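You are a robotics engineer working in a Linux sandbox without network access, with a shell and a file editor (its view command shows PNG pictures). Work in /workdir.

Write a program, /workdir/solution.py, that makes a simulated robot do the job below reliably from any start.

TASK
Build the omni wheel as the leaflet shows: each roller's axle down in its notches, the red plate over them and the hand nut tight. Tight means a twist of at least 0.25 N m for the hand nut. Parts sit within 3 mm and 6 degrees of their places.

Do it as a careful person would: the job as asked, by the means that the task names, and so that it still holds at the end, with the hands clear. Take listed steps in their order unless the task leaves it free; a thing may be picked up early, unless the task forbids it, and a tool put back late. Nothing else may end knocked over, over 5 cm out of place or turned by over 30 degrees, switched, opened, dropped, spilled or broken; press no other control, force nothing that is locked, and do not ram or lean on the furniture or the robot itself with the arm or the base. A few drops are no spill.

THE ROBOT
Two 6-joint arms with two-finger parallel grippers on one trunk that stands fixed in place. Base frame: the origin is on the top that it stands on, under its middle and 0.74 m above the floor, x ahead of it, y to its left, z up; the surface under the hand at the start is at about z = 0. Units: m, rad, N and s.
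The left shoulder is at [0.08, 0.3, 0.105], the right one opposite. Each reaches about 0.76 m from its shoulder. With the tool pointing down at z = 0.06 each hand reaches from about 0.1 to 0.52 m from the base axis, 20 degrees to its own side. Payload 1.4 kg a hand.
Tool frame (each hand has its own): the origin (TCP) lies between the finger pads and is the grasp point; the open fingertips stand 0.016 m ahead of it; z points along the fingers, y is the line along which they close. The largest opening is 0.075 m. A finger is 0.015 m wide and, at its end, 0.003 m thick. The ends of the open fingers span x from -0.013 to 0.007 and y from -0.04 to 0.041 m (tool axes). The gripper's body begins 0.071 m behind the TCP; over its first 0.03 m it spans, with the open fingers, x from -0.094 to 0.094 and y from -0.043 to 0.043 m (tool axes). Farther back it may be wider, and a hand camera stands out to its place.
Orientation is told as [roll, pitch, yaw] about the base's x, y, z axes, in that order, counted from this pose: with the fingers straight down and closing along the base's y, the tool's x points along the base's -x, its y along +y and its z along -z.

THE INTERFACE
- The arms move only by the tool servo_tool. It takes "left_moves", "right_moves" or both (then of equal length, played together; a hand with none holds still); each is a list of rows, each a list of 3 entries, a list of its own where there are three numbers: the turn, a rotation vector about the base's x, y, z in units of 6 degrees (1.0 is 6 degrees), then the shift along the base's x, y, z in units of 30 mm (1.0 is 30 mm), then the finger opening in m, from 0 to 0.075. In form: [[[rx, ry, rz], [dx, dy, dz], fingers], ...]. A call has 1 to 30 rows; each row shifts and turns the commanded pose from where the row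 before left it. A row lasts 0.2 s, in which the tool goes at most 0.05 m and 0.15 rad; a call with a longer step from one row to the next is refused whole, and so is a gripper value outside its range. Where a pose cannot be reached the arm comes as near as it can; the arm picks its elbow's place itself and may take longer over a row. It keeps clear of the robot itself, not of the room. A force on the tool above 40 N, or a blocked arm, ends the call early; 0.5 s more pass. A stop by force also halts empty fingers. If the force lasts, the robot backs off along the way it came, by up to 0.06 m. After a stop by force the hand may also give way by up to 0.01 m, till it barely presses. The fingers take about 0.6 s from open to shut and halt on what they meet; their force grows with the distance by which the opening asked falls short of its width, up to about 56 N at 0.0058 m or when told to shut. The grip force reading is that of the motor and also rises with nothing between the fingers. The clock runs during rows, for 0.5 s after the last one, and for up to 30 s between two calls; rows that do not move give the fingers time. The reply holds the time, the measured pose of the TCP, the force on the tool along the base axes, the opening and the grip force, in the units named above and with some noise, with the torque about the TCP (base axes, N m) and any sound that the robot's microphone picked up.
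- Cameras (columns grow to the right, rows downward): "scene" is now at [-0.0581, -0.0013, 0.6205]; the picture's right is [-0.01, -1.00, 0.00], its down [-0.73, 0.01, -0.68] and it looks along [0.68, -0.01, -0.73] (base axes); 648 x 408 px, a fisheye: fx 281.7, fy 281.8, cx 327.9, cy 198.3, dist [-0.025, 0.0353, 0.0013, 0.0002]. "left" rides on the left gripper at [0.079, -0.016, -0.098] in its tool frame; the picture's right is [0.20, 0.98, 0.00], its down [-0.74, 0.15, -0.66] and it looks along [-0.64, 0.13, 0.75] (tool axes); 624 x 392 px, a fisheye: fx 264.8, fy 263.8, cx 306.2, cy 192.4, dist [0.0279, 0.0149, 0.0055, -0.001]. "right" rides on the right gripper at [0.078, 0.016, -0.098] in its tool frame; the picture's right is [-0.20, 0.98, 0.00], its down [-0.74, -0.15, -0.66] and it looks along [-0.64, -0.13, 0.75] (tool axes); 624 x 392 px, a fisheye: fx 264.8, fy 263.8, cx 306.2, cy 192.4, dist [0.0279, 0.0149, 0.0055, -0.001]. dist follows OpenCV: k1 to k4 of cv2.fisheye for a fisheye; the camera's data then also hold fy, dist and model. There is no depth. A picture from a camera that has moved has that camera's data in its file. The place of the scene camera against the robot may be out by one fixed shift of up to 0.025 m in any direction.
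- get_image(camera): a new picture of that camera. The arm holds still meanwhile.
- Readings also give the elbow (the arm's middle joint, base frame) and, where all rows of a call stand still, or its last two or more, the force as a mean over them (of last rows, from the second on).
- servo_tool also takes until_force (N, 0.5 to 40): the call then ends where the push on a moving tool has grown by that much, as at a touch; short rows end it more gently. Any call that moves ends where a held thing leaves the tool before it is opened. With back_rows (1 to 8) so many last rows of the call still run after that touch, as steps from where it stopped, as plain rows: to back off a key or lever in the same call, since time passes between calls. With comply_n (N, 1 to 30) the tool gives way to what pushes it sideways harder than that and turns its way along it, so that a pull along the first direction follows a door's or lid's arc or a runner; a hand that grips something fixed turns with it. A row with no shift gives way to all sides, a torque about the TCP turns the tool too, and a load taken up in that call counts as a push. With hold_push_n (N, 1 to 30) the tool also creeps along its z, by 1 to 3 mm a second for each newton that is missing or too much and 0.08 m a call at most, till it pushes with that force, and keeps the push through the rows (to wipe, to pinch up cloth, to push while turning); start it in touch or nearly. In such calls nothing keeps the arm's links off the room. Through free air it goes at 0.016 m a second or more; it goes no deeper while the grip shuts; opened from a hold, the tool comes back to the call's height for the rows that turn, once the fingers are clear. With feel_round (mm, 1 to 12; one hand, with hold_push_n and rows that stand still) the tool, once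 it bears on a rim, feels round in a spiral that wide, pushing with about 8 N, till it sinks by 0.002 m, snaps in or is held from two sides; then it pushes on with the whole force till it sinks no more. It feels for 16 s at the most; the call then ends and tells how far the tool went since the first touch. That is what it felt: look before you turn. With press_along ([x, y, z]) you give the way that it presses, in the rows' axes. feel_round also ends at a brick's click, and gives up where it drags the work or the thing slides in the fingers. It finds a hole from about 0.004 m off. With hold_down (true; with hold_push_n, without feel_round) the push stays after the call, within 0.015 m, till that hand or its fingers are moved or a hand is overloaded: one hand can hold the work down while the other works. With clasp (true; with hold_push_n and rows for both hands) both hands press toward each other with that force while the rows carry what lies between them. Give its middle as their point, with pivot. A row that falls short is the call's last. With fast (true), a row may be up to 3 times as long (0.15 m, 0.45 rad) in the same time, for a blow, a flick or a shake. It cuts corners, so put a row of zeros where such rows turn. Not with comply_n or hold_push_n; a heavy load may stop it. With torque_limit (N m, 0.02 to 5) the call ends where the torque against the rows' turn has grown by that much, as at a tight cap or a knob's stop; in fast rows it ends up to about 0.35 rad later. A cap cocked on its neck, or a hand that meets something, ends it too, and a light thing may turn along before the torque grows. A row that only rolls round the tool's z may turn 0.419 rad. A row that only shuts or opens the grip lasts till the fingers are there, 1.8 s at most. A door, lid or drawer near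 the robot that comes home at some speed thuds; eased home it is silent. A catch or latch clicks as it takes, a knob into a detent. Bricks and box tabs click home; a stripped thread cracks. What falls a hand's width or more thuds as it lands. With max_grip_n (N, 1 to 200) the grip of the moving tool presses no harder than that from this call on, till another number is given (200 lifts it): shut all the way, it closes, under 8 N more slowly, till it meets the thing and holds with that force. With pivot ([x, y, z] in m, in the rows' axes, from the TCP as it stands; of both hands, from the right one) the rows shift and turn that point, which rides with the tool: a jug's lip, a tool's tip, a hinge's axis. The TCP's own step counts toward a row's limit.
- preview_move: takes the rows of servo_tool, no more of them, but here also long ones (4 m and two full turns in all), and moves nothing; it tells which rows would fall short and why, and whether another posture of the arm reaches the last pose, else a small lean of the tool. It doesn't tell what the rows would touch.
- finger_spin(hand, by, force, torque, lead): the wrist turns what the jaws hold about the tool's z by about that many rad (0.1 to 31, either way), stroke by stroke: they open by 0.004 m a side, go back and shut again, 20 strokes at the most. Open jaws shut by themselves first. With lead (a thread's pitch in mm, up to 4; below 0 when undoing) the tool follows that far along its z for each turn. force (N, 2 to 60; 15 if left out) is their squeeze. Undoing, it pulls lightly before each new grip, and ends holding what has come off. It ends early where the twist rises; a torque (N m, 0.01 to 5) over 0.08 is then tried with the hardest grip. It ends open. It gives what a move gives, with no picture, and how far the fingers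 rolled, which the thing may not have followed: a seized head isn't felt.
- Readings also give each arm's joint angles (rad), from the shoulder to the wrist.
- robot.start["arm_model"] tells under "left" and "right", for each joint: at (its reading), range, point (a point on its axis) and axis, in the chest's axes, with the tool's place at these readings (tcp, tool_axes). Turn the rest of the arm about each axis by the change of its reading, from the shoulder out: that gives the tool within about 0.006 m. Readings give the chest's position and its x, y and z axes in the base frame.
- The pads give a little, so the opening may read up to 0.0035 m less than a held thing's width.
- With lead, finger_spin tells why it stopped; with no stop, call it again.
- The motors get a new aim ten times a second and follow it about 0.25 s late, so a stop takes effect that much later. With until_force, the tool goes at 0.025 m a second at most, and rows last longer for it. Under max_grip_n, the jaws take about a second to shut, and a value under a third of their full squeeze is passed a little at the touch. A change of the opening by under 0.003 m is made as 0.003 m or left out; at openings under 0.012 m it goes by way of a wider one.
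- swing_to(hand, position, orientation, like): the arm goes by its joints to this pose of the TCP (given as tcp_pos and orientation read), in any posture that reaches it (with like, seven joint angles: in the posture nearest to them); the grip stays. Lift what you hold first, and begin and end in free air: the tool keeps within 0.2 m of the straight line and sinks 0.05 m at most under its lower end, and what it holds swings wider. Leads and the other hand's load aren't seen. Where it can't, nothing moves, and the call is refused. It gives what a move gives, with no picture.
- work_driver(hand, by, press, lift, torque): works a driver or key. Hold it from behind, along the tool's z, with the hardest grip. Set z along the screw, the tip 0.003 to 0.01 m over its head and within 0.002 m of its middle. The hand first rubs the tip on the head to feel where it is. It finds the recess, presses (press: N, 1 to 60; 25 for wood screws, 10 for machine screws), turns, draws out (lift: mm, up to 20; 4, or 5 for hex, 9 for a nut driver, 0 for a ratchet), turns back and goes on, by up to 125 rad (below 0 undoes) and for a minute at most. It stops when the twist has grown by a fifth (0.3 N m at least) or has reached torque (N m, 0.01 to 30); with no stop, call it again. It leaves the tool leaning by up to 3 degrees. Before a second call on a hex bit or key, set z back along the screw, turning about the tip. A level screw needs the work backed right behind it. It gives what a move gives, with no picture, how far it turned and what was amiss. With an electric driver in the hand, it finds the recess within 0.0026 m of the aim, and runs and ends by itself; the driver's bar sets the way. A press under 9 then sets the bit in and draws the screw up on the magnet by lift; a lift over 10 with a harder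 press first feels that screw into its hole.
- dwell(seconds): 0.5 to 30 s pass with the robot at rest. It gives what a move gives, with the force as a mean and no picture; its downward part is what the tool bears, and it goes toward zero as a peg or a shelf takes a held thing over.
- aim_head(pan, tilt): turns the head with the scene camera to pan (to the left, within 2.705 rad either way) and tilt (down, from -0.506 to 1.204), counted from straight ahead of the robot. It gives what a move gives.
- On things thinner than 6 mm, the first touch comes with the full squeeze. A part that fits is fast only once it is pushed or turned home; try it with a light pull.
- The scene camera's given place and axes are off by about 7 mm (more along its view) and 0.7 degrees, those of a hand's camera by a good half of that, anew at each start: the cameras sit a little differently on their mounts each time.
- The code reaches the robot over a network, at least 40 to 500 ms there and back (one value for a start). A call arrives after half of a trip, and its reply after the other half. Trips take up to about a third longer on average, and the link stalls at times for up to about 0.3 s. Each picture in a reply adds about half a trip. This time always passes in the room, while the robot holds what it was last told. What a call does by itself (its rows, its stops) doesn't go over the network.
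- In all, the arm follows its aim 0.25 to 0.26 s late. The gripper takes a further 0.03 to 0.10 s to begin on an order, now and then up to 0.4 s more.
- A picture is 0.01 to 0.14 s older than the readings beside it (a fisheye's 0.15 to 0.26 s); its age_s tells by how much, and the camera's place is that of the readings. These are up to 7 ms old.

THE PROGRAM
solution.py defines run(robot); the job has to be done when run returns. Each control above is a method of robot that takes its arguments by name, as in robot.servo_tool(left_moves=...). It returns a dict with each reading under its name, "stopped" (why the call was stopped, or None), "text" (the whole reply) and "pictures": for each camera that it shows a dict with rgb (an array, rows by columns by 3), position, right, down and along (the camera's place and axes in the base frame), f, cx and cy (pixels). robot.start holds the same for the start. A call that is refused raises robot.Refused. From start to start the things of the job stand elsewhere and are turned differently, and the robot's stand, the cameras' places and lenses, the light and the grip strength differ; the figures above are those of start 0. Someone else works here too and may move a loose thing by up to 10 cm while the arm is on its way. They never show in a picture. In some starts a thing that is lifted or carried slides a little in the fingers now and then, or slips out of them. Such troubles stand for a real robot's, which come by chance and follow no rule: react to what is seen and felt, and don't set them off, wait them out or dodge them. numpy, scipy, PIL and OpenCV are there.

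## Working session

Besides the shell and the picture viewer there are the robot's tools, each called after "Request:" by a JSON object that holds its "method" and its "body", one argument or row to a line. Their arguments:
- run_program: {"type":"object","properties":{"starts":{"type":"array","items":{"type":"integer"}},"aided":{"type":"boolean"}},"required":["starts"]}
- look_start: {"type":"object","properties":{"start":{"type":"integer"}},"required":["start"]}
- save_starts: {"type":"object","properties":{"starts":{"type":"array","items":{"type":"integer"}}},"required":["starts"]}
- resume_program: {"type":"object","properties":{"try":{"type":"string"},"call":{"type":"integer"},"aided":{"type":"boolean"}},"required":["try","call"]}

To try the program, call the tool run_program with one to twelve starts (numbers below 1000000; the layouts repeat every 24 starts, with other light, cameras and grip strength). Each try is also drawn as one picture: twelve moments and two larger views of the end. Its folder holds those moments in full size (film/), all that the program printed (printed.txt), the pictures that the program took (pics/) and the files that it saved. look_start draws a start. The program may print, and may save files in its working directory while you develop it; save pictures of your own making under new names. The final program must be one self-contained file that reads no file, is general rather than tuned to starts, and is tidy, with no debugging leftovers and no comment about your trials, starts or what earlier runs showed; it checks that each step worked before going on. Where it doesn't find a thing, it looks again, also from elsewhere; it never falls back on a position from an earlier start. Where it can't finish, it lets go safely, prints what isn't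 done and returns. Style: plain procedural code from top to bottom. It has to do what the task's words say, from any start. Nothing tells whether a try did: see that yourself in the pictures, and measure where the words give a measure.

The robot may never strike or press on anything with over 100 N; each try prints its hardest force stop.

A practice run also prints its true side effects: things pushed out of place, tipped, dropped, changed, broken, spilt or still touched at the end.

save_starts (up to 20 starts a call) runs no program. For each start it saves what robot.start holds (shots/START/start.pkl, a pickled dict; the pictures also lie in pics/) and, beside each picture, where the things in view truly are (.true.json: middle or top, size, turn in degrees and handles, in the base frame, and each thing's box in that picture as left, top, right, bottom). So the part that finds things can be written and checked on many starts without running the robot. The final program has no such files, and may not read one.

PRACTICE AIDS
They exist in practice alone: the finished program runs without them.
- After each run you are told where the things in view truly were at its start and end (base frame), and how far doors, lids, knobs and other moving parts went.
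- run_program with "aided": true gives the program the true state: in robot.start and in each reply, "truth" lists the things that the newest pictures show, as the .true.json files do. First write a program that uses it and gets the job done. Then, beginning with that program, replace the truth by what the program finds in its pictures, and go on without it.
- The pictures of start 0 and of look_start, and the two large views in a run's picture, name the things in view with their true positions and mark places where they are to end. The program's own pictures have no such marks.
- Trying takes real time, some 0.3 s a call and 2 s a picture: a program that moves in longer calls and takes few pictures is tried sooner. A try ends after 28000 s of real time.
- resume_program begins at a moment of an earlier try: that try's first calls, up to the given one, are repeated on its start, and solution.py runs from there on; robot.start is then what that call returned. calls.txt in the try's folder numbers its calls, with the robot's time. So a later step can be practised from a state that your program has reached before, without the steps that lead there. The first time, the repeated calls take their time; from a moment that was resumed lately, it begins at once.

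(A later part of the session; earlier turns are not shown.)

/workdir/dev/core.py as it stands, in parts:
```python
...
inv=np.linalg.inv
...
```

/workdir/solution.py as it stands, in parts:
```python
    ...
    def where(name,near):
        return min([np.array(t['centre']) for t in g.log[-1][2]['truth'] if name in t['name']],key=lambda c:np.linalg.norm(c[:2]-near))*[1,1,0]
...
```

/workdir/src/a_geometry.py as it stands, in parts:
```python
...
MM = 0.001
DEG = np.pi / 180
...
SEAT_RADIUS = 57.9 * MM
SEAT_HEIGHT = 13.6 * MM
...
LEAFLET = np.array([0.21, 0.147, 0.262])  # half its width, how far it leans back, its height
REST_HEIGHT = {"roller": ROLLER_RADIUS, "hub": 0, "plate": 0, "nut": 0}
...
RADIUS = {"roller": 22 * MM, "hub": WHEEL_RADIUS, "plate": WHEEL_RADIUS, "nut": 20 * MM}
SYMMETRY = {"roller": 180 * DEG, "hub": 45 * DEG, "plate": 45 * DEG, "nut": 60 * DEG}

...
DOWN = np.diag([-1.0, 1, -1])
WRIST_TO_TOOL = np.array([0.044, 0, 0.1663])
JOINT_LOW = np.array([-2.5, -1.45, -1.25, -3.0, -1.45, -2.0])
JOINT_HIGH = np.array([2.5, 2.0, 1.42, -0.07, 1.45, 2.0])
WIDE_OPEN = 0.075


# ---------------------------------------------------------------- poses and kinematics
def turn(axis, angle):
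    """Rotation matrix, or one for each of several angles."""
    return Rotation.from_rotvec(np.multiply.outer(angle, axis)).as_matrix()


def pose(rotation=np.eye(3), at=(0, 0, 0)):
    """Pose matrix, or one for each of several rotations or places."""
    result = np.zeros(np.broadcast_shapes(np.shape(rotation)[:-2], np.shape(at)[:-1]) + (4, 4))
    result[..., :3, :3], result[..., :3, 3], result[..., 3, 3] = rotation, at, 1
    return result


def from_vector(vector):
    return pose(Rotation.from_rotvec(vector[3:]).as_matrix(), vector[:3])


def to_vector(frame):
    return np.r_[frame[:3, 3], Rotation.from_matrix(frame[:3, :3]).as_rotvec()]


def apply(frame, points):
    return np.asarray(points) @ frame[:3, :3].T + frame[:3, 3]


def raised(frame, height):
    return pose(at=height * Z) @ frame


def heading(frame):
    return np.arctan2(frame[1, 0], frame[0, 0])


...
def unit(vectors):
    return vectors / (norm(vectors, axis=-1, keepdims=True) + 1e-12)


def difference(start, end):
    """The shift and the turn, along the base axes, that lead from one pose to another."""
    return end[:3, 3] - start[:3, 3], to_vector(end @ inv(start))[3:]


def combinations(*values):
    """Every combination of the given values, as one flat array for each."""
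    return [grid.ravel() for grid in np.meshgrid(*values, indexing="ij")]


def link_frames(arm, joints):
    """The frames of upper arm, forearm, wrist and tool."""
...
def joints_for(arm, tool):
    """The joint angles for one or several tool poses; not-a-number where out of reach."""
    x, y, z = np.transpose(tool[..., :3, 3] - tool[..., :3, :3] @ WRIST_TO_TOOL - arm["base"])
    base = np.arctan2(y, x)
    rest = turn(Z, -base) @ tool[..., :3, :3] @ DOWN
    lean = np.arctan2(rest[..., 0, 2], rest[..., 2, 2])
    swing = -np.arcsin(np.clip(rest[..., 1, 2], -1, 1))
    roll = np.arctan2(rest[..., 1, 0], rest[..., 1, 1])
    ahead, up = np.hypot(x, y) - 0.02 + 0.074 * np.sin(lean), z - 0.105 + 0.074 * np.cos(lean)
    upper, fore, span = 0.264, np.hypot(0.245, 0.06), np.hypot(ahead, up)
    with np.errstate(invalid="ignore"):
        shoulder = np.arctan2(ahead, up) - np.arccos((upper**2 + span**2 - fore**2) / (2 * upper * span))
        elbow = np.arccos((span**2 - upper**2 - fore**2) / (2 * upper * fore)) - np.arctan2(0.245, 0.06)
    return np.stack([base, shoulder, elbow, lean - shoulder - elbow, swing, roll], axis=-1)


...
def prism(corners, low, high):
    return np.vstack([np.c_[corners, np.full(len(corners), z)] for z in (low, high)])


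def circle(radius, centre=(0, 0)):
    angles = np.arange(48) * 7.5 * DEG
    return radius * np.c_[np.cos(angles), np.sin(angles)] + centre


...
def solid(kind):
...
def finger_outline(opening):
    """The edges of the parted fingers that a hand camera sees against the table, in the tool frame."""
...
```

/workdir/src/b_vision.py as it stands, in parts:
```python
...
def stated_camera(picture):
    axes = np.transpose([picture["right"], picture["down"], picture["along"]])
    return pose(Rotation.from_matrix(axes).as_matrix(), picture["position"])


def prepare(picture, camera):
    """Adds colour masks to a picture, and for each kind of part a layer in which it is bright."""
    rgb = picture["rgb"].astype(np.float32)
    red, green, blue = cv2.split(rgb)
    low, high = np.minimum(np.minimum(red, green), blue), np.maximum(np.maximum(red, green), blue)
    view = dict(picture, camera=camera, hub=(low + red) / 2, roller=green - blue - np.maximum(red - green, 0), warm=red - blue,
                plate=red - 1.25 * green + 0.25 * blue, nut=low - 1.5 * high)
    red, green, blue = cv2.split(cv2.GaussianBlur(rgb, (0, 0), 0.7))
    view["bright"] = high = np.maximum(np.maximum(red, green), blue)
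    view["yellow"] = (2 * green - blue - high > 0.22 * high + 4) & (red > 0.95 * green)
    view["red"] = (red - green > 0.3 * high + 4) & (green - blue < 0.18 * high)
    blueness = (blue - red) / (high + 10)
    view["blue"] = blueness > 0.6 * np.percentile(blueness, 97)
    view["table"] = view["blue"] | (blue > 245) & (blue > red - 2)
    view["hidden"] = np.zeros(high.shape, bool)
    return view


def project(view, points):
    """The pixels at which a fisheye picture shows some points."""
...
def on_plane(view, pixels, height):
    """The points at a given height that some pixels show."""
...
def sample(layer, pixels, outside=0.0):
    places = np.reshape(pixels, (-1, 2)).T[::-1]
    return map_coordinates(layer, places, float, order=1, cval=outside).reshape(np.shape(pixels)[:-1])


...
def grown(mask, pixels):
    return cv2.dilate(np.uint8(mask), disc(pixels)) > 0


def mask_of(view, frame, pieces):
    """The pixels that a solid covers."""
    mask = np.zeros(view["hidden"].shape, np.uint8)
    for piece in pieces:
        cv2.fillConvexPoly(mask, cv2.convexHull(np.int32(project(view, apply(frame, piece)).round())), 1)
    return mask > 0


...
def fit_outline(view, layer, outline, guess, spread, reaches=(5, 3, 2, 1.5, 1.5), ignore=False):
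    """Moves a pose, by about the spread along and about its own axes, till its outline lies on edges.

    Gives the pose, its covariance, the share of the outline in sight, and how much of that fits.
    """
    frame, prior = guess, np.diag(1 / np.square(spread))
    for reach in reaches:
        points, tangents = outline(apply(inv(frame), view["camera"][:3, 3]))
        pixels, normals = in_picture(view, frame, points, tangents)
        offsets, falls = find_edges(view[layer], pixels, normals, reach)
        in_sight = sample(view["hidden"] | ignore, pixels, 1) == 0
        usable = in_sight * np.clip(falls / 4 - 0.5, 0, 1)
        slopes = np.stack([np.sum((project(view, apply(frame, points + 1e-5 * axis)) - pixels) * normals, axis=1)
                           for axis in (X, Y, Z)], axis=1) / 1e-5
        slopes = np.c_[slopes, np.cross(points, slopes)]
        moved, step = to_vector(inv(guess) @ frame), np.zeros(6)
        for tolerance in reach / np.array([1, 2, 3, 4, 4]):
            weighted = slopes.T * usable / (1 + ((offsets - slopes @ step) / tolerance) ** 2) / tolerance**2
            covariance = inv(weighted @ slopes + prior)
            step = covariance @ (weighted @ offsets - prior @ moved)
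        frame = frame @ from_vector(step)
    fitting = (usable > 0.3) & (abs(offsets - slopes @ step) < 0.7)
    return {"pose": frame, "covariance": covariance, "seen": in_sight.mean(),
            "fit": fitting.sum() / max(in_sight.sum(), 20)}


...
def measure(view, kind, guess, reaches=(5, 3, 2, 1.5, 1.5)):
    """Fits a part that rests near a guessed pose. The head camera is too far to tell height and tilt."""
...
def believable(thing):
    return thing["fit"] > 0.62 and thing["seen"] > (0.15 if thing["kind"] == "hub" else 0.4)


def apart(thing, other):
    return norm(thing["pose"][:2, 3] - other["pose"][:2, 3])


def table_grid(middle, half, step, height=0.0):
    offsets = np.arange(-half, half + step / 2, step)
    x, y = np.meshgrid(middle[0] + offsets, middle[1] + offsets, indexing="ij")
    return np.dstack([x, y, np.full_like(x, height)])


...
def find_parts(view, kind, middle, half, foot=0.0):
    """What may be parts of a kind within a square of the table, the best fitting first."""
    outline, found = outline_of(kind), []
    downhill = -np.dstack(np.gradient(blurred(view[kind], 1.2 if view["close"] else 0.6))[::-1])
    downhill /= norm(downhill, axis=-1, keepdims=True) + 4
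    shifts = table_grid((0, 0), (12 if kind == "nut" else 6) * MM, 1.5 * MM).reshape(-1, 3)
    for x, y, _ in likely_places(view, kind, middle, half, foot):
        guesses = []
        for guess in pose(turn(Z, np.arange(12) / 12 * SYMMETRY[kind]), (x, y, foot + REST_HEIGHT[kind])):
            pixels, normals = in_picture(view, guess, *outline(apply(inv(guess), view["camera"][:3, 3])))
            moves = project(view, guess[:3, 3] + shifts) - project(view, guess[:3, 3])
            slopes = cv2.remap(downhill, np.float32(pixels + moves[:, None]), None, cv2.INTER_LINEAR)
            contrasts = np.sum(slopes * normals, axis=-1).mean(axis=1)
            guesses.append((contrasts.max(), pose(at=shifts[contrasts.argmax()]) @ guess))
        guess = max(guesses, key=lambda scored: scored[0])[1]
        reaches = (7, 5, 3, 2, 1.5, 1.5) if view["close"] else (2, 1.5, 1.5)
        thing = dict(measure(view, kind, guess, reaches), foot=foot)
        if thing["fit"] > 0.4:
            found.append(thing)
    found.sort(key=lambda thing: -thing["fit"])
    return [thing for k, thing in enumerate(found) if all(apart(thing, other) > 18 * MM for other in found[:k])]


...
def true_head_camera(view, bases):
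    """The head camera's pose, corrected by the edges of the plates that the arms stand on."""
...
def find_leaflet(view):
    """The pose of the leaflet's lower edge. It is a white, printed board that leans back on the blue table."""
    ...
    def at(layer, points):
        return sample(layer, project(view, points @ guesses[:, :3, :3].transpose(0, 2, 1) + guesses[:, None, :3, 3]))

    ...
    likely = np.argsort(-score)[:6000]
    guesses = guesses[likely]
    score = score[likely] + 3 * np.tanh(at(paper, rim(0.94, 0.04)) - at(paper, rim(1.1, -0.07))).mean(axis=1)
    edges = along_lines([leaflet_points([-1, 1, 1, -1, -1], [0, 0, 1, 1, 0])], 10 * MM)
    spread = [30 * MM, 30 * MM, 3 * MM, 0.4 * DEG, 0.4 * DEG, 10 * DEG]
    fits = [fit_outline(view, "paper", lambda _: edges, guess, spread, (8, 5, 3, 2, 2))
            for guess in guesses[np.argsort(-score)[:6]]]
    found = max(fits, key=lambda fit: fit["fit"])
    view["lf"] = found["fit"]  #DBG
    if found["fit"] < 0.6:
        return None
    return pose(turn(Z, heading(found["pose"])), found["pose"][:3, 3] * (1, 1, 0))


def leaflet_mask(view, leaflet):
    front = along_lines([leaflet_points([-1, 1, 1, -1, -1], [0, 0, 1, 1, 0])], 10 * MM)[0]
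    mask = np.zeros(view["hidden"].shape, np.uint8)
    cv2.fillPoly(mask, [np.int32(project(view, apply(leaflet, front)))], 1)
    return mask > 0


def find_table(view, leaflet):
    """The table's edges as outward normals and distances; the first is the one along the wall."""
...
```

```bash
cd /workdir; python - <<'E'
s=open('src/b_vision.py').read()
s=s.replace('(12 if kind == "nut" else 6) * MM','(18 if view["close"] and kind != "roller" else 6) * MM')
s=s.replace('def prepare(picture, camera):','def prepare(picture, camera, close=False):').replace('view = dict(picture, camera=camera, hub=(low + red) / 2, roller=green - blue - np.maximum(red - green, 0), warm=red - blue,\n                plate=red - 1.25 * green + 0.25 * blue, nut=low - 1.5 * high)',
'view = dict(picture, camera=camera, close=close, warm=red - blue, hub=(low + red) / 2, nut=low - 1.5 * high,\n                roller=green - blue - np.maximum(red - green, 0), plate=red - 1.25 * green + 0.25 * blue)')
s=s.replace('''        return sample(layer, project(view, points @ guesses[:, :3, :3].transpose(0, 2, 1) + guesses[:, None, :3, 3]))''','''        return sample(layer, project(view, apply(guesses, points)))''')
s=s.replace('''    view["lf"] = found["fit"]  #DBG\n''','')
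open('src/b_vision.py','w').write(s)
s=open('src/a_geometry.py').read()
s=s.replace('''def apply(frame, points):
    return np.asarray(points) @ frame[:3, :3].T + frame[:3, 3]
''','''def apply(frame, points):
    """Where points lie that are given in a frame, or in each of several frames."""
    origin = frame[:3, 3] if frame.ndim == 2 else frame[:, None, :3, 3]
    return np.asarray(points) @ np.swapaxes(frame[..., :3, :3], -1, -2) + origin
''')
a=s.index('    upper, fore, span = 0.264');b=s.index('    return np.stack([base, shoulder')
s=s[:a]+'''    upper, fore = 0.264, np.hypot(0.245, 0.06)
    span = np.clip(np.hypot(ahead, up), 0.02, upper + fore - 1e-6)
    shoulder = np.arctan2(ahead, up) - np.arccos((upper**2 + span**2 - fore**2) / (2 * upper * span))
    elbow = np.arccos((span**2 - upper**2 - fore**2) / (2 * upper * fore)) - np.arctan2(0.245, 0.06)
'''+s[b:]
s=s.replace('tool poses; not-a-number where out of reach.','tool poses; out of reach, those of the stretched arm.')
s=s.replace('[-2.5, -1.45, -1.25, -3.0, -1.45, -2.0]','[-2.5, -1.45, -1.23, -3.0, -1.45, -2.04]').replace('[2.5, 2.0, 1.42, -0.07, 1.45, 2.0]','[2.5, 2.0, 1.42, -0.05, 1.45, 2.04]')
s=s.rstrip('\n')+'''


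def finger_solid(opening):
    sections = []
    for back, thickness, z in [(-4, 3, 16), (-17, 6, 0), (-28, 8, -10.5), (-45, 15, -28), (-55, 23, -45), (-55, 30, -71)]:
        sections.append(np.c_[(*combinations([back, 7], [0, thickness]), np.full(4, z))] * MM + opening / 2 * Y)
    return [np.vstack(pair) * (1, side, 1) for pair in zip(sections, sections[1:]) for side in (1, -1)]


def seat_of(index):
    """The pose of a seated roller in the hub's frame."""
    return pose(turn(Z, index * 45 * DEG)) @ pose(turn(Z, 90 * DEG), (SEAT_RADIUS, 0, SEAT_HEIGHT))


'''
s=s.replace('WIDE_OPEN = 0.075\n','WIDE_OPEN = 0.075\nHOVER = 0.05\n')
open('src/a_geometry.py','w').write(s)
E
cat > src/c_motion.py <<'E'
# ---------------------------------------------------------------- keeping clear of things

def true_joints(arm):
    return joints_for(arm, arm["read"]) + arm["errors"]


def tool_of(arm):
    return link_frames(arm, true_joints(arm))[-1]


def reachable(arm, joints, spare=0.0):
    read = joints - arm["errors"]
    return np.all((read > JOINT_LOW + spare) & (read < JOINT_HIGH - spare), axis=-1)


def arm_balls(arm, joints, opening):
    """Balls that cover an arm and what it holds: their middles for each row of joint angles, and their radii."""
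    upper = [[0, 0, z, 50] for z in (150, 210, 264)]
    fore = [[x, 0, 60, 48] for x in (50, 115, 180, 245)]
    wrist = [[0, 0, -74, 48], [55, 0, -74, 38]]
    finger = np.array([[4.5, 1.5, 13.5, 2.5], [-2, 1.5, 13.5, 2.5], [3, 2.5, 4, 4], [-8, 2.5, 4, 4], [1, 3, -10, 6],
                       [-17, 3, -10, 6], [-2, 6, -27, 9], [-29, 6, -27, 9], [-6, 11, -50, 14], [-38, 11, -50, 14]])
    finger[:, 1] += opening / 2 / MM
    hand = [*finger, *finger * (1, -1, 1, 1), *([x, y, -87, 24] for x in (-76, -44, -12) for y in (-30, 0, 30)),
            [-44, 0, -120, 40], [45, -16 * arm["side"], -106, 17], [86, -16 * arm["side"], -106, 20]]
    if arm["held"]:
        cloud = np.vstack(solid(arm["held"]["kind"]))
        corners = cloud[np.argmax(cloud @ prism(circle(1)[1::3], -1, 1).T, axis=0)]
        hand += [[*corner / MM, 1] for corner in apply(arm["held"]["pose"], corners)]
    groups = [np.array(group) * MM for group in (upper, fore, wrist, hand)]
    middles = [apply(frames, group[:, :3]) for frames, group in zip(link_frames(arm, joints), groups)]
    return np.concatenate(middles, axis=-2), np.vstack(groups)[:, 3]


def robot_balls(job, arms):
    """Rows of middle and radius of balls that cover the mast, the arms' bases and the given arms."""
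    rows = [[0, 0, 0.025, 0.06]] + [[0.02 - 0.26 * z, 0, z, 0.035] for z in np.arange(0.1, 0.5, 0.04)]
    rows += [[*arm["base"][:2], z, 0.055] for arm in job["arms"] for z in (0.03, 0.1)]
    return np.vstack([rows] + [np.column_stack(arm_balls(arm, true_joints(arm), arm["width"])) for arm in arms])


def obstacles(job, arm, skip):
    """Upright cylinders that an arm must not touch, as rows of middle, radius and half height."""
    rows = list(robot_balls(job, [other for other in job["arms"] if other["name"] != arm["name"]])[:, [0, 1, 2, 3, 3]])
    wheel = [[0, 0, 0, 70, 26], [0, 0, 0, 14, 52]]
    shapes = {"roller": [[-6, 0, 0, 12.5, 12], [6, 0, 0, 12.5, 12]], "nut": [[0, 0, 0, 20, 18]],
              "plate": [[0, 0, 0, 66, 8], [0, 0, 0, 21, 18]]}
    for thing in filter(None, job["things"] + [job["wheel"]]):
        if thing is not skip and believable(thing):
            shape = np.array(wheel if thing is job["wheel"] else shapes[thing["kind"]]) * MM
            rows += list(np.c_[apply(thing["pose"], shape[:, :3]), shape[:, 3:]])
    return np.array(rows, np.float32)


def outside(*sides):
    """The distance from a convex shape, given how far a point lies beyond sides that are square to each other."""
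    return norm(np.maximum(sides, 0), axis=0) + np.minimum(np.max(sides, axis=0), 0)


def clearance(job, arm, joints, opening, skip=None):
    """For each row of joint angles, the arm's distance from the nearest obstacle and from the table."""
    middles, radii = arm_balls(arm, joints, opening)
    across, back, up = np.moveaxis(apply(inv(job["leaflet"]), middles), -1, 0)
    before = (up * LEAFLET[1] - back * LEAFLET[2]) / norm(LEAFLET[1:])
    gaps = outside(abs(across) - LEAFLET[0], np.maximum(before, up - LEAFLET[2]), back - 0.195)
    gaps = np.minimum(gaps, job["edges"][1][0] - middles @ job["edges"][0][0])
    x, y, z = np.moveaxis(np.float32(middles), -1, 0)
    for at_x, at_y, at_z, radius, half in obstacles(job, arm, skip):
        gaps = np.minimum(gaps, outside(np.hypot(x - at_x, y - at_y) - radius, abs(z - at_z) - half))
    return (gaps - radii).min(axis=-1), (z - radii).min(axis=-1)


def backed(tool, distance):
    """A tool pose drawn back, halfway between straight up and along its fingers."""
    return pose(at=distance * unit(Z - tool[..., :3, 2])) @ tool


def effort(job, arm, tools, opening, skip=None):
    """How awkward each of some tool poses is to get to from above; infinite where it can't be done."""
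    low, high = joints_for(arm, tools), joints_for(arm, backed(tools, HOVER))
    possible = reachable(arm, low, 0.06) & reachable(arm, high, 0.06)
    costs = np.full(len(tools), np.inf)
    if possible.any():
        low, high = low[possible], high[possible]
        gap, height = clearance(job, arm, low, opening, skip)
        gap = np.minimum(gap, clearance(job, arm, high, opening, skip)[0])
        cramped = 6 * np.maximum(1 - gap / (15 * MM), 0) ** 2 + 0.5 * np.maximum(1 - gap / (50 * MM), 0)
        strained = np.sum([~reachable(arm, low, spare) for spare in (0.1, 0.15, 0.2, 0.3)], axis=0) / 2
        way = 0.15 * norm(high - true_joints(arm), axis=1)
        costs[possible] = np.where((gap > -3 * MM) & (height > -2 * MM), cramped + strained + way, np.inf)
    return costs


def joints_between(start, end):
    return np.linspace(start, end, 2 + int(norm((end - start) * JOINT_LEVERS) / 0.012))


def route(job, arm, goal, opening):
    """A short way to some joint angles that keeps well clear of everything, as a list of joint angles."""
    start = true_joints(arm)
    stops = start + job["random"].random((1500, 1)) * (goal - start)
    stops += job["random"].normal(0, (0.6, 0.6, 0.6, 0.5, 0.15, 0.7), stops.shape) * job["random"].random((1500, 1))
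    stops = stops[reachable(arm, stops, 0.1)]

    def room(joints):
        gap, height = clearance(job, arm, joints, opening)
        return np.minimum(gap, height - 20 * MM)

    stops = np.vstack([start, goal, stops[room(stops) > 20 * MM][:60]])
    least = min(8 * MM, *room(stops[:2]) - 3 * MM)
    costs = norm((stops[:, None] - stops) * JOINT_LEVERS, axis=-1) + 0.02
    checked = set()
    while True:
        totals, previous = dijkstra(costs, indices=0, return_predecessors=True)
        if not np.isfinite(totals[1]):
            raise RuntimeError(f"the {arm['name']} arm finds no free way")
        path = [1]
        while path[0] != 0:
            path.insert(0, previous[path[0]])
        legs = set(zip(path, path[1:])) - checked
        if not legs:
            return stops[path]
        for a, b in legs:
            gaps = room(joints_between(stops[a], stops[b]))
            costs[a, b] *= 1 + 12 * np.mean(np.maximum(1 - gaps / (28 * MM), 0) ** 2) if gaps.min() > least else np.inf
        checked |= legs


# ---------------------------------------------------------------- moving

def command(job, control, **arguments):
    """Calls one of the robot's controls and notes the readings of both arms."""
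    reply = getattr(job["robot"], control)(**arguments)
    for arm in job["arms"]:
        orientation = Rotation.from_euler("xyz", reply[arm["name"] + "_orientation"]).as_matrix() @ DOWN
        arm["read"] = pose(orientation, reply[arm["name"] + "_tcp_pos"])
        arm["width"] = reply[arm["name"] + "_grip_width"]
    return reply


def as_read(arm, tool):
    """What the arm reads when its tool truly has this pose."""
    joints = joints_for(arm, tool)
    if not reachable(arm, joints, -0.05):
        raise RuntimeError(f"a pose is out of the {arm['name']} arm's reach")
    return link_frames(arm, joints - arm["errors"])[-1]


def follow(job, arm, tools, step=0.03, rest=1, **options):
    """Moves the tool through some poses, by at most a step each row, and rests there. Gives the last reply."""
    goals = [arm["read"]] + [as_read(arm, tool) for tool in tools]
    legs = [difference(start, end) for start, end in zip(goals, goals[1:])]
    times = np.cumsum([0] + [max(norm(shift) / step, norm(spin) / 0.14, 1e-6) for shift, spin in legs])
    rows, last = [], goals[0]
    for time in np.linspace(0, times[-1], int(np.ceil(times[-1])) + 1)[1:]:
        leg = min(np.searchsorted(times, time), len(legs)) - 1
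        shift, spin = np.multiply(legs[leg], (time - times[leg]) / (times[leg + 1] - times[leg]))
        goal = pose(turn(spin, 1) @ goals[leg][:3, :3], goals[leg][:3, 3] + shift)
        shift, spin = difference(last, goal)
        rows.append([(spin / (6 * DEG)).tolist(), (shift / (30 * MM)).tolist(), arm["opening"]])
        last = goal
    rows += [[[0, 0, 0], [0, 0, 0], arm["opening"]]] * rest
    for first in range(0, len(rows), 30):
        reply = command(job, "servo_tool", **{arm["name"] + "_moves": rows[first:first + 30]}, **options)
        if reply["stopped"]:
            break
    return reply


def move(job, arm, tools, step=0.03, within=3 * MM):
    """Moves through free air and makes up for what the soft joints lag behind."""
    for _ in range(3):
        reply = follow(job, arm, tools, step)
        if reply["stopped"]:
            raise RuntimeError(f"the {arm['name']} arm was stopped: {reply['stopped']}")
        if arm["held"] and arm["width"] < 4 * MM:
            raise RuntimeError(f"the {arm['held']['kind']} slipped out of the fingers")
        tools = tools[-1:]
        shift, spin = difference(tool_of(arm), tools[0])
        miss = max(norm(shift), 0.04 * norm(spin))
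        if miss < within:
            return
    if miss > 8 * MM:
        raise RuntimeError(f"the {arm['name']} arm fell short by {miss / MM:.0f} mm")


def travel(job, arm, tool, opening=WIDE_OPEN):
    """Goes round whatever is in the way to a tool pose; empty fingers take the given opening."""
    if not arm["held"]:
        arm["opening"] = opening
    stops = route(job, arm, joints_for(arm, tool), max(arm["opening"], arm["width"] if arm["held"] else 0))
    joints = np.vstack([joints_between(start, end)[1:] for start, end in zip(stops, stops[1:])])
    move(job, arm, link_frames(arm, joints)[-1], within=6 * MM)


def set_fingers(job, arm, opening):
    arm["opening"] = float(min(opening, WIDE_OPEN))
    follow(job, arm, [], rest=2)


def press_down(job, arm, force, rows=3):
    """Lets the tool sink till it bears on something with about this force."""
    return follow(job, arm, [], rest=rows, hold_push_n=force, press_along=[0, 0, -1])


def park(job, arm, bearing=70 * DEG):
    """Takes an arm out of the way, to about this bearing from straight ahead toward its own side."""
    angle, reach, height = combinations(np.arange(-60, 131, 10) * DEG, [0.2, 0.25, 0.3], [0.09, 0.13])
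    tools = pose(turn(Z, angle * arm["side"]), arm["base"]) @ pose(DOWN, np.c_[reach, 0 * reach, height])
    costs = 4 * effort(job, arm, raised(tools, -HOVER / 2), WIDE_OPEN) + 1.5 * abs(angle - bearing)
    if np.isfinite(costs.min()):
        travel(job, arm, tools[costs.argmin()])


E
cat > src/d_look.py <<'E'
# ---------------------------------------------------------------- looking with the head

def head_view(job):
    """A head picture in which the robot is masked, and so is all but the table once that is known."""
    picture = job["robot"].get_image(camera="scene")["pictures"]["scene"]
    view = prepare(picture, stated_camera(picture) @ job["head error"])
    balls = robot_balls(job, job["arms"])
    sphere = unit(np.column_stack(combinations(*[np.linspace(-1, 1, 4)] * 3)))
    view["hidden"] = mask_of(view, pose(), balls[:, None, :3] + balls[:, None, 3:] * sphere) | job["off table"]
    return view


def find_room(job):
    """Aims the head over the table, and finds the leaflet and the table's edges."""
    for pan, tilt in [(-0.15, 1.0), (0.2, 0.9), (-0.5, 0.9)]:
        command(job, "aim_head", pan=pan, tilt=tilt)
        command(job, "dwell", seconds=0.5)
        job.update({"head error": pose(), "off table": False})
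        view = head_view(job)
        bare = dict(view, hidden=np.zeros_like(view["hidden"]))
        view["camera"] = true_head_camera(bare, [arm["base"] for arm in job["arms"]])
        job["head error"] = inv(bare["camera"]) @ view["camera"]
        job["leaflet"] = find_leaflet(view)
        if job["leaflet"] is not None:
            leaflet = grown(leaflet_mask(view, job["leaflet"]), 1)
            job["edges"] = find_table(dict(view, hidden=view["hidden"] | leaflet), job["leaflet"])
            ground = on_plane(view, np.dstack(np.indices(leaflet.shape)[::-1]), 0)
            job["off table"] = ~grown(~leaflet, 4) | (inside_table(job, ground) < -10 * MM)
            return
    raise RuntimeError("the leaflet and the table are not to be seen")


def inside_table(job, points):
    normals, distances = job["edges"]
    return np.min(distances - points @ normals.T, axis=-1)


def in_sight(view, kind, frame):
    """The share of a part that a picture would show."""
    return 1 - sample(view["hidden"], project(view, apply(frame, np.vstack(solid(kind)))), 1).mean()


def note_parts(job, view, kind, middle, half):
    """Brings the map of loose parts up to date. What a picture can't show stays where it was last seen."""
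    def within(thing):
        return abs(thing["pose"][:2, 3] - middle[:2]).max() < half

    def outdated(thing):
        replaced = any(apart(thing, other) < 20 * MM for other in found)
        return thing["kind"] == kind and (replaced or within(thing) and in_sight(view, kind, thing["pose"]) > 0.9)

    found = [thing for thing in find_parts(view, kind, middle, half) if within(thing)]
    job["things"] = found + [thing for thing in job["things"] if not outdated(thing)]


def survey(job, kinds=("roller", "plate", "nut")):
    """Looks over the whole table for the wheel, for loose parts and for bare places."""
    view, wheel = head_view(job), job["wheel"]
    kind, foot = (wheel["kind"], wheel["foot"]) if wheel else ("hub", 0.0)
    found = [thing for thing in find_parts(view, kind, *WHOLE_TABLE, foot) if believable(thing) and thing["seen"] > 0.4]
    if found and (not wheel or apart(wheel, found[0]) > 25 * MM):
        job["wheel"] = wheel = found[0]
    pixels = project(view, job["grid"])
    job["bare"] = np.where(sample(view["hidden"], pixels, 1) > 0, job["bare"], sample(view["table"], pixels) > 0.5)
    if wheel:
        view["hidden"] |= mask_of(view, raised(wheel["pose"], -foot), [prism(circle(70 * MM), 10 * MM, 22 * MM)])
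    for kind in kinds:
        note_parts(job, view, kind, *WHOLE_TABLE)
    debug("survey", job, view)  #DBG


# ---------------------------------------------------------------- looking with a hand

def hand_view(job, arm):
    """A picture of a hand's camera in which the fingers are masked."""
    picture = job["robot"].get_image(camera=arm["name"])["pictures"][arm["name"]]
    stated_mount = arm.setdefault("stated mount", inv(arm["read"]) @ stated_camera(picture))
    arm["read"] = stated_camera(picture) @ inv(stated_mount)
    view = prepare(picture, tool_of(arm) @ arm.setdefault("mount", stated_mount), close=True)
    view["hidden"] = grown(mask_of(view, tool_of(arm), finger_solid(arm["width"])), 3)
    return view


def find_mount(job, arm):
    """Finds how a camera truly sits on its hand, from where it sees the open fingers."""
    set_fingers(job, arm, WIDE_OPEN)
    for bearing in (70 * DEG, 0, -40 * DEG, 110 * DEG):
        view, edges = hand_view(job, arm), finger_outline(arm["width"])
        view["hidden"][:] = False
        fingers = fit_outline(view, "nut", lambda _: edges, tool_of(arm), [6 * MM] * 3 + [0.2 * DEG] * 3,
                              (20, 14, 10, 6, 3, 2, 1.5))
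        debug("mount", arm, view, fingers)  #DBG
        if fingers["fit"] > 0.5:
            arm["mount"] = inv(fingers["pose"]) @ view["camera"]
            return
        park(job, arm, bearing)
    raise RuntimeError(f"the {arm['name']} camera doesn't make out its fingers")


def learn(arm, view, found):
    """A Kalman step on the joints' errors and on the pose of a part that lies still. Gives that pose.

    The part is taken to lie level, and to be the one last seen by this hand if it is at the same place.
    """
    read, in_camera = joints_for(arm, arm["read"]), inv(view["camera"]) @ found["pose"]
    spoked, covariance = found["kind"] in ("hub", "plate"), arm["covariance"]
    covariance[:6, :6] += np.eye(6) * (0.001**2 + 0.006**2 * norm(read - arm["last read"]))
    ray = np.r_[apply(inv(found["pose"]), view["camera"][:3, 3]), 0, 0, 0] * (0.003 if spoked else 0.012)
    noise = np.diag([0.25 * MM] * 3 + [0.2 * DEG if spoked else 2 * DEG] * 3) ** 2
    noise += np.outer(ray, ray) + 2 * found["covariance"]

    def compare():
        seen = link_frames(arm, read + arm["errors"] + 1e-5 * np.eye(7, 6, -1))[-1] @ arm["mount"] @ in_camera
        misses = np.array([to_vector(inv(arm["landmark"]) @ frame) for frame in seen])
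        slopes = np.c_[(misses[0] - misses[1:]).T / 1e-5, np.eye(6)]
        return misses[0], slopes, inv(slopes @ covariance @ slopes.T + noise)

    miss, slopes, weight = compare()
    surprise = miss @ weight @ miss  #DBG
    if miss @ weight @ miss > 25:
        height = found["foot"] + REST_HEIGHT[found["kind"]]
        arm["landmark"] = pose(turn(Z, heading(found["pose"])), [*found["pose"][:2, 3], height])
        doubt = np.array([0.1, 0.1, 0.3 * MM, 0.1 * DEG, 0.1 * DEG, 1])
        if found["kind"] != "hub":
            doubt = np.maximum(doubt * 5, 0.7 * abs(compare()[0]))
        covariance[6:], covariance[:, 6:] = 0, 0
        covariance[6:, 6:] = np.diag(doubt**2)
        miss, slopes, weight = compare()
    gain = covariance @ slopes.T @ weight
    covariance -= gain @ slopes @ covariance
    arm["covariance"] = (covariance + covariance.T) / 2
    arm["errors"] = arm["errors"] + gain[:6] @ miss
    arm["landmark"] = arm["landmark"] @ from_vector(gain[6:] @ miss)
    arm["last read"], view["camera"] = read, tool_of(arm) @ arm["mount"]
    debug("learn", arm, view, found, miss, surprise)  #DBG
    return view["camera"] @ in_camera if spoked else arm["landmark"]


def measure_held(arm, view):
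    """Finds how the part lies in the fingers, and masks it in the picture."""
    held, tool = arm["held"], view["camera"] @ inv(arm["mount"])
    found = measure(view, held["kind"], tool @ held["pose"])
    if found["fit"] < 0.8:
        again = measure(view, held["kind"], tool @ held["pose"], (20, 14, 9, 6, 4, 3, 2, 1.5))
        found = max(found, again, key=lambda thing: thing["fit"])
    debug("held", arm, view, found)  #DBG
    if believable(found):
        held["pose"] = inv(tool) @ found["pose"]
    held["sure"] = believable(found)
    view["hidden"] |= grown(mask_of(view, tool @ held["pose"], solid(held["kind"])), 3)


def locate(job, arm, thing):
    """Measures a part with a hand's camera. Gives the picture, or None if the part isn't in it."""
    view, kind = hand_view(job, arm), thing["kind"]
    if arm["held"]:
        measure_held(arm, view)
    found = [dict(measure(view, kind, thing["pose"]), foot=thing["foot"])]
    if found[0]["fit"] < 0.85:
        found += find_parts(view, kind, thing["pose"][:3, 3], 0.05, thing["foot"])
    found = min(filter(believable, found), key=lambda other: apart(thing, other) - 0.04 * other["fit"], default=None)
    if not found:
        debug("missing", arm, view, thing)  #DBG
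        return None
    alike = round((heading(thing["pose"]) - heading(found["pose"])) / SYMMETRY[kind]) * SYMMETRY[kind]
    found = dict(measure(view, kind, found["pose"] @ pose(turn(Z, alike)), (1.5,)), foot=thing["foot"])
    thing.update(found, pose=learn(arm, view, found))
    return view


def must_locate(job, arm, thing):
    """Like locate, but a part that isn't there is struck off the map and the step is broken off."""
    view = locate(job, arm, thing)
    if view is None:
        job["things"] = [other for other in job["things"] if other is not thing]
        raise RuntimeError(f"the {thing['kind']} is not where it was last seen")
    return view


def off_seat(view, seat, roller):
    """How far a roller lies from a seat; the camera's sense of depth counts less than its sight across."""
    shift, ray = roller[:3, 3] - seat[:3, 3], unit(seat[:3, 3] - view["camera"][:3, 3])
    skew = 15 * MM * np.cross(roller[:3, 0], seat[:3, 0]) @ ray
    return norm([*shift - 0.7 * (shift @ ray) * ray, skew])


def check_seats(job, view):
    """Notes which of the seats in sight hold a roller, and which rollers lie loose on or by the hub."""
    hub = job["wheel"]["pose"]
    seats = hub @ seat_of(np.arange(8))
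    for index, seat in enumerate(seats):
        if in_sight(view, "roller", seat) > 0.8:
            roller = measure(view, "roller", seat, (3, 2, 1.5, 1.5))
            job["filled"][index] = roller["fit"] > 0.5 and off_seat(view, seat, roller["pose"]) < 1.8 * MM
            debug("seat", index, view, seat, roller)  #DBG
    for seat in seats[job["filled"]]:
        view["hidden"] |= grown(mask_of(view, seat, solid("roller")), 3)
    note_parts(job, view, "roller", hub[:3, 3], 0.09)
    debug("seats", job)  #DBG


def inspect_wheel(job, arm, views):
    """Looks at the wheel from several sides, which also trues up the arm. Gives the pictures."""
    pictures, rolls = [], []
    for _ in range(views):
        yaw, pitch, ahead = combinations(np.arange(24) * 15 * DEG, [0, 15 * DEG, 30 * DEG], [0.02, 0.04])
        middle = job["wheel"]["pose"][:3, 3] * (1, 1, 0)
        tools = pose(turn(Z, yaw), middle) @ pose(turn(Y, pitch) @ DOWN, np.outer(ahead + 0.06 * pitch, X) + 0.09 * Z)
        roll = joints_for(arm, tools)[:, 5]
        costs = effort(job, arm, tools, WIDE_OPEN) + 4 * abs(pitch - (20 * DEG if len(rolls) % 2 else 0)) - 20 * ahead
        costs += sum(5 * np.exp(-(roll - other) ** 2) for other in rolls)
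        if not np.isfinite(costs.min()):
            raise RuntimeError("the hand can't get over the wheel")
        rolls.append(roll[costs.argmin()])
        travel(job, arm, tools[costs.argmin()])
        pictures.append(must_locate(job, arm, job["wheel"]))
        if job["wheel"]["kind"] == "hub":
            check_seats(job, pictures[-1])
    return pictures


E
cat > src/e_job.py <<'E'
# ---------------------------------------------------------------- fetching parts

def grasps(kind, yaw, pitch, lean):
    """Tool poses in a part's frame that have it between the pads, with the fingertips just clear of the ground."""
    rotations = turn(Z, yaw) @ turn(X, lean) @ turn(Y, pitch) @ DOWN
    on_part, on_pad, ground = {"roller": (0, (-2.5, 0, 8), -12), "plate": (13, (0.5, 0, 12.5), 7.3),
                               "nut": (11, (-0.5, 0, 9), 0)}[kind]
    places = on_part * Z - rotations @ on_pad
    tips = np.column_stack(combinations([-4, 7], [-22, 22], [16]))
    lowest = places[:, 2] + (rotations[:, 2] @ tips.T).min(axis=1)
    return pose(rotations, (places + np.outer(np.maximum(ground + 2.2 - lowest, 0), Z)) * MM)


def choose_grasp(job, arm, thing):
    """The cost of the best grasp, its pose in the part's frame, and the opening for it."""
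    kind, choices = thing["kind"], []
    yaw, pitch, lean = combinations(np.arange(24) * 15 * DEG, np.array([25, 10, 0, -10, -20, -30, -38, -45, -50, -54]) * DEG,
                                    np.array([0, -10, 10] if kind == "roller" else [0]) * DEG)
    askew = abs(np.sin(yaw)) if kind == "roller" else abs(np.sin(3 * yaw)) * (kind == "nut")
    holds = grasps(kind, yaw, pitch, lean)
    costs = abs(pitch) / (15 * DEG) + abs(lean) / (7 * DEG) + (askew > 0.1) * (3 + 2 * askew)
    costs += job["random"].random(len(costs)) * sum(apart(thing, other) < 30 * MM for other in job["missed"])
    for group, opening in [(askew < 0.1, GRIP_WIDTH[kind] + 14 * MM), (askew > 0.1, 56 * MM)]:
        totals = costs[group] + effort(job, arm, thing["pose"] @ holds[group], opening, thing) if group.any() else []
        choices += [(total, hold, opening) for total, hold in zip(totals, holds[group])]
    return min(choices, key=lambda choice: choice[0])


def pick_up(job, arm, thing):
    """Hovers over a part till it is seen to lie still, then takes it and lifts it."""
    for _ in range(6):
        cost, hold, opening = choose_grasp(job, arm, thing)
        if not np.isfinite(cost):
            raise RuntimeError(f"the {arm['name']} hand can't get at the {thing['kind']}")
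        expected = thing["pose"]
        debug("grasp", arm, thing, cost, hold)  #DBG
        travel(job, arm, backed(expected @ hold, HOVER), opening)
        must_locate(job, arm, thing)
        shift, spin = difference(expected, thing["pose"])
        if norm(shift) < 5 * MM and norm(spin) < 8 * DEG:
            break
    move(job, arm, [backed(thing["pose"] @ hold, 22 * MM)], 10 * MM)
    expected = thing["pose"]
    must_locate(job, arm, thing)
    if norm(difference(expected, thing["pose"])[0]) > 5 * MM:
        raise RuntimeError(f"the {thing['kind']} doesn't lie still")
    move(job, arm, [backed(thing["pose"] @ hold, 15 * MM), thing["pose"] @ hold], 6 * MM, within=1 * MM)
    hand_view(job, arm)  #DBG
    set_fingers(job, arm, 0)
    if not GRIP_WIDTH[thing["kind"]] - 6 * MM < arm["width"] < 46 * MM:
        raise RuntimeError(f"the fingers missed the {thing['kind']}")
    job["things"] = [other for other in job["things"] if other is not thing]
    arm["held"] = {"kind": thing["kind"], "pose": inv(tool_of(arm)) @ thing["pose"]}
    hand_view(job, arm)  #DBG
    move(job, arm, [raised(tool_of(arm), 5 * MM), backed(tool_of(arm), HOVER)], 12 * MM)
    measure_held(arm, hand_view(job, arm))


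def let_go(job, arm, gap):
    """Parts the fingers by a gap and draws them back."""
    arm["held"] = None
    set_fingers(job, arm, arm["width"] + gap)
    move(job, arm, [backed(tool_of(arm), HOVER)], 8 * MM, within=6 * MM)


def put_down(job, arm):
    """Lays what a hand holds on a bare place of the table where the building arm can take it squarely."""
    kind, builder = arm["held"]["kind"], dict(job["builder"], held=None)
    room = cv2.distanceTransform(np.uint8(job["bare"]), cv2.DIST_L2, 5)[::4, ::4] * 5 * MM
    places = job["grid"][::4, ::4] + REST_HEIGHT[kind] * Z
    costs = 150 * np.maximum(RADIUS[kind] + 25 * MM - room, 0) + 3 * norm(places - tool_of(arm)[:3, 3], axis=-1)
    costs += 40 * np.maximum(RADIUS[kind] + 0.1 - inside_table(job, places), 0)
    costs += 40 * np.maximum(abs(norm(places - builder["base"], axis=-1) - 0.32) - 0.1, 0)
    index, yaw = combinations(np.argsort(costs.ravel())[:150], np.arange(12) * 30 * DEG)
    spots = pose(turn(Z, yaw), places.reshape(-1, 3)[index])
    tools = spots @ inv(arm["held"]["pose"])
    costs = costs.ravel()[index] + effort(job, arm, raised(tools, 4 * MM), arm["width"] + 12 * MM)
    square = grasps(kind, *combinations(np.arange(0, 359 * DEG, max(SYMMETRY[kind], 90 * DEG)), [0], [0]))
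    best = np.argsort(costs)[:300]
    alone = dict(job, arms=[builder])
    costs = costs[best] + np.min([effort(alone, builder, spots[best] @ hold, 56 * MM) for hold in square], axis=0)
    if not np.isfinite(costs.min()):
        raise RuntimeError(f"there is no place to put the {kind} down")
    tool = tools[best[costs.argmin()]]
    debug("put", arm, spots[best[costs.argmin()]], costs.min())  #DBG
    travel(job, arm, backed(tool, HOVER))
    move(job, arm, [raised(tool, 10 * MM)], 10 * MM)
    press_down(job, arm, 3)
    thing = {"kind": kind, "pose": tool_of(arm) @ arm["held"]["pose"], "foot": 0.0, "fit": 1, "seen": 1}
    debug("down", thing)  #DBG
    let_go(job, arm, 14 * MM)
    job["things"].append(thing)


def search(job, kind, round_):
    """Moves the arms elsewhere, so that all three cameras see other parts of the table."""
    for arm in job["arms"]:
        park(job, arm, [120, 20, -30, 80, 50, -10][round_ % 6] * DEG)
        if kind != "hub":
            view = hand_view(job, arm)
            view["hidden"] |= leaflet_mask(view, job["leaflet"])
            view["hidden"] |= mask_of(view, job["wheel"]["pose"], [prism(circle(85 * MM), 0, 30 * MM)])
            note_parts(job, view, kind, tool_of(arm)[:3, 3], 0.2)


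def next_part(job, kind):
    """The loose part of a kind that is easiest to get, and the arm to get it with."""
    for round_ in range(7):
        survey(job)
        choices = [(np.inf, None, None)]
        for thing in [thing for thing in job["things"] if thing["kind"] == kind]:
            misses = sum(apart(thing, other) < 30 * MM for other in job["missed"])
            sure = believable(thing) and (kind != "nut" or thing["fit"] > 0.85)
            if sure or round_ > 1 and not misses:
                extra = 4 * misses + 10 * (1 - thing["fit"]) + 30 * min(apart(thing, job["wheel"]), 0.15)
                extra -= 100 * (apart(thing, job["wheel"]) < 80 * MM)
                choices += [(choose_grasp(job, arm, thing)[0] + extra + 5 * (arm is not job["builder"]), arm, thing)
                            for arm in job["arms"]]
        cost, arm, thing = min(choices, key=lambda choice: choice[0])
        if np.isfinite(cost):
            return arm, thing
        search(job, kind, round_)
    raise RuntimeError(f"no loose {kind} is to be found within reach")


def held_squarely(arm):
    """Whether the part lies in the fingers so that it can be fitted."""
    held = arm["held"]
    axis, wanted, limit = (0, X, 25 * DEG) if held["kind"] == "roller" else (2, Z, 7 * DEG)
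    askew = held["kind"] == "roller" and abs(held["pose"][1, 0]) > 0.17
    return held["sure"] and not askew and abs(held["pose"][:3, axis] @ wanted) > np.cos(limit)


def fetch(job, kind):
    """Gets a part squarely into the building hand, by way of a nearer place on the table if need be."""
    for _ in range(12):
        arm, thing = next_part(job, kind)
        if arm is not job["builder"]:
            park(job, job["builder"], 20 * DEG)
        job["sought"] = thing
        pick_up(job, arm, thing)
        job["sought"] = None
        if arm is job["builder"] and held_squarely(arm):
            return
        put_down(job, arm)
        if arm is not job["builder"]:
            park(job, arm)
    raise RuntimeError(f"no {kind} could be taken squarely")


# ---------------------------------------------------------------- building the wheel

def come_over(job, arm, places, costs, height):
    """Carries the held part to a height over the best of some places on the wheel. Gives that place."""
    tools = job["wheel"]["pose"] @ places @ inv(arm["held"]["pose"])
    costs = costs + effort(job, arm, tools, arm["width"] + 8 * MM, job["wheel"])
    if not np.isfinite(costs.min()):
        raise RuntimeError(f"the hand can't bring the {arm['held']['kind']} to its place")
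    travel(job, arm, raised(tools[costs.argmin()], height))
    return places[costs.argmin()]


def line_up(job, arm, place, height):
    """Brings the held part to a height over its place on the wheel, by sight of both."""
    for tries in range(5):
        must_locate(job, arm, job["wheel"])
        goal = raised(job["wheel"]["pose"] @ place, height)
        shift, spin = difference(tool_of(arm) @ arm["held"]["pose"], goal)
        debug("line", height, shift, spin)  #DBG
        if norm(shift * (1, 1, 0.4)) < (0.4 + 0.1 * tries) * MM and norm(spin) < 2 * DEG:
            return
        if norm(shift[:2]) > 25 * MM or not arm["held"]["sure"]:
            break
        tool = goal @ inv(arm["held"]["pose"])
        move(job, arm, [raised(tool, max(-shift[2], 0) / 2), tool], 8 * MM, within=0.7 * MM)
    raise RuntimeError(f"the {arm['held']['kind']} could not be lined up with its place")


def seat_roller(job, arm):
    fetch(job, "roller")
    index, flip, lean = combinations(np.flatnonzero(~job["filled"]), [0, np.pi], np.array([0, -10, 10, -18, 18]) * DEG)
    places = seat_of(index) @ pose(turn(Z, flip) @ turn(X, lean))
    place = come_over(job, arm, places, abs(lean) / (6 * DEG), HOVER)
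    for _ in range(3):
        line_up(job, arm, place, 16 * MM)
        follow(job, arm, [raised(tool_of(arm), -9 * MM)], 3 * MM)
        must_locate(job, arm, job["wheel"])
        tool = job["wheel"]["pose"] @ place @ inv(arm["held"]["pose"])
        debug("line", 0.007, *difference(tool_of(arm), raised(tool, 0.007)))  #DBG
        follow(job, arm, [raised(tool, 6 * MM), raised(tool, -1.5 * MM)], 2 * MM)
        view = must_locate(job, arm, job["wheel"])
        debug("line", 0, *difference(tool_of(arm) @ arm["held"]["pose"], job["wheel"]["pose"] @ place))  #DBG
        if off_seat(view, job["wheel"]["pose"] @ place, tool_of(arm) @ arm["held"]["pose"]) < 2 * MM:
            let_go(job, arm, 8 * MM)
            check_seats(job, must_locate(job, arm, job["wheel"]))
            return
        move(job, arm, [raised(tool_of(arm), 16 * MM)], 4 * MM)
    raise RuntimeError("the roller doesn't go down into its notches")


def begin(robot):
    arms = [{"name": name, "side": side, "base": np.array([0.06, 0.3 * side, 0]), "opening": WIDE_OPEN, "held": None,
             "errors": np.zeros(6), "covariance": np.diag([0.01] + [0.04] * 5 + [0] * 6) ** 2, "landmark": pose(),
             "last read": np.zeros(6)} for name, side in (("left", 1), ("right", -1))]
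    grid = table_grid(*WHOLE_TABLE, 5 * MM)
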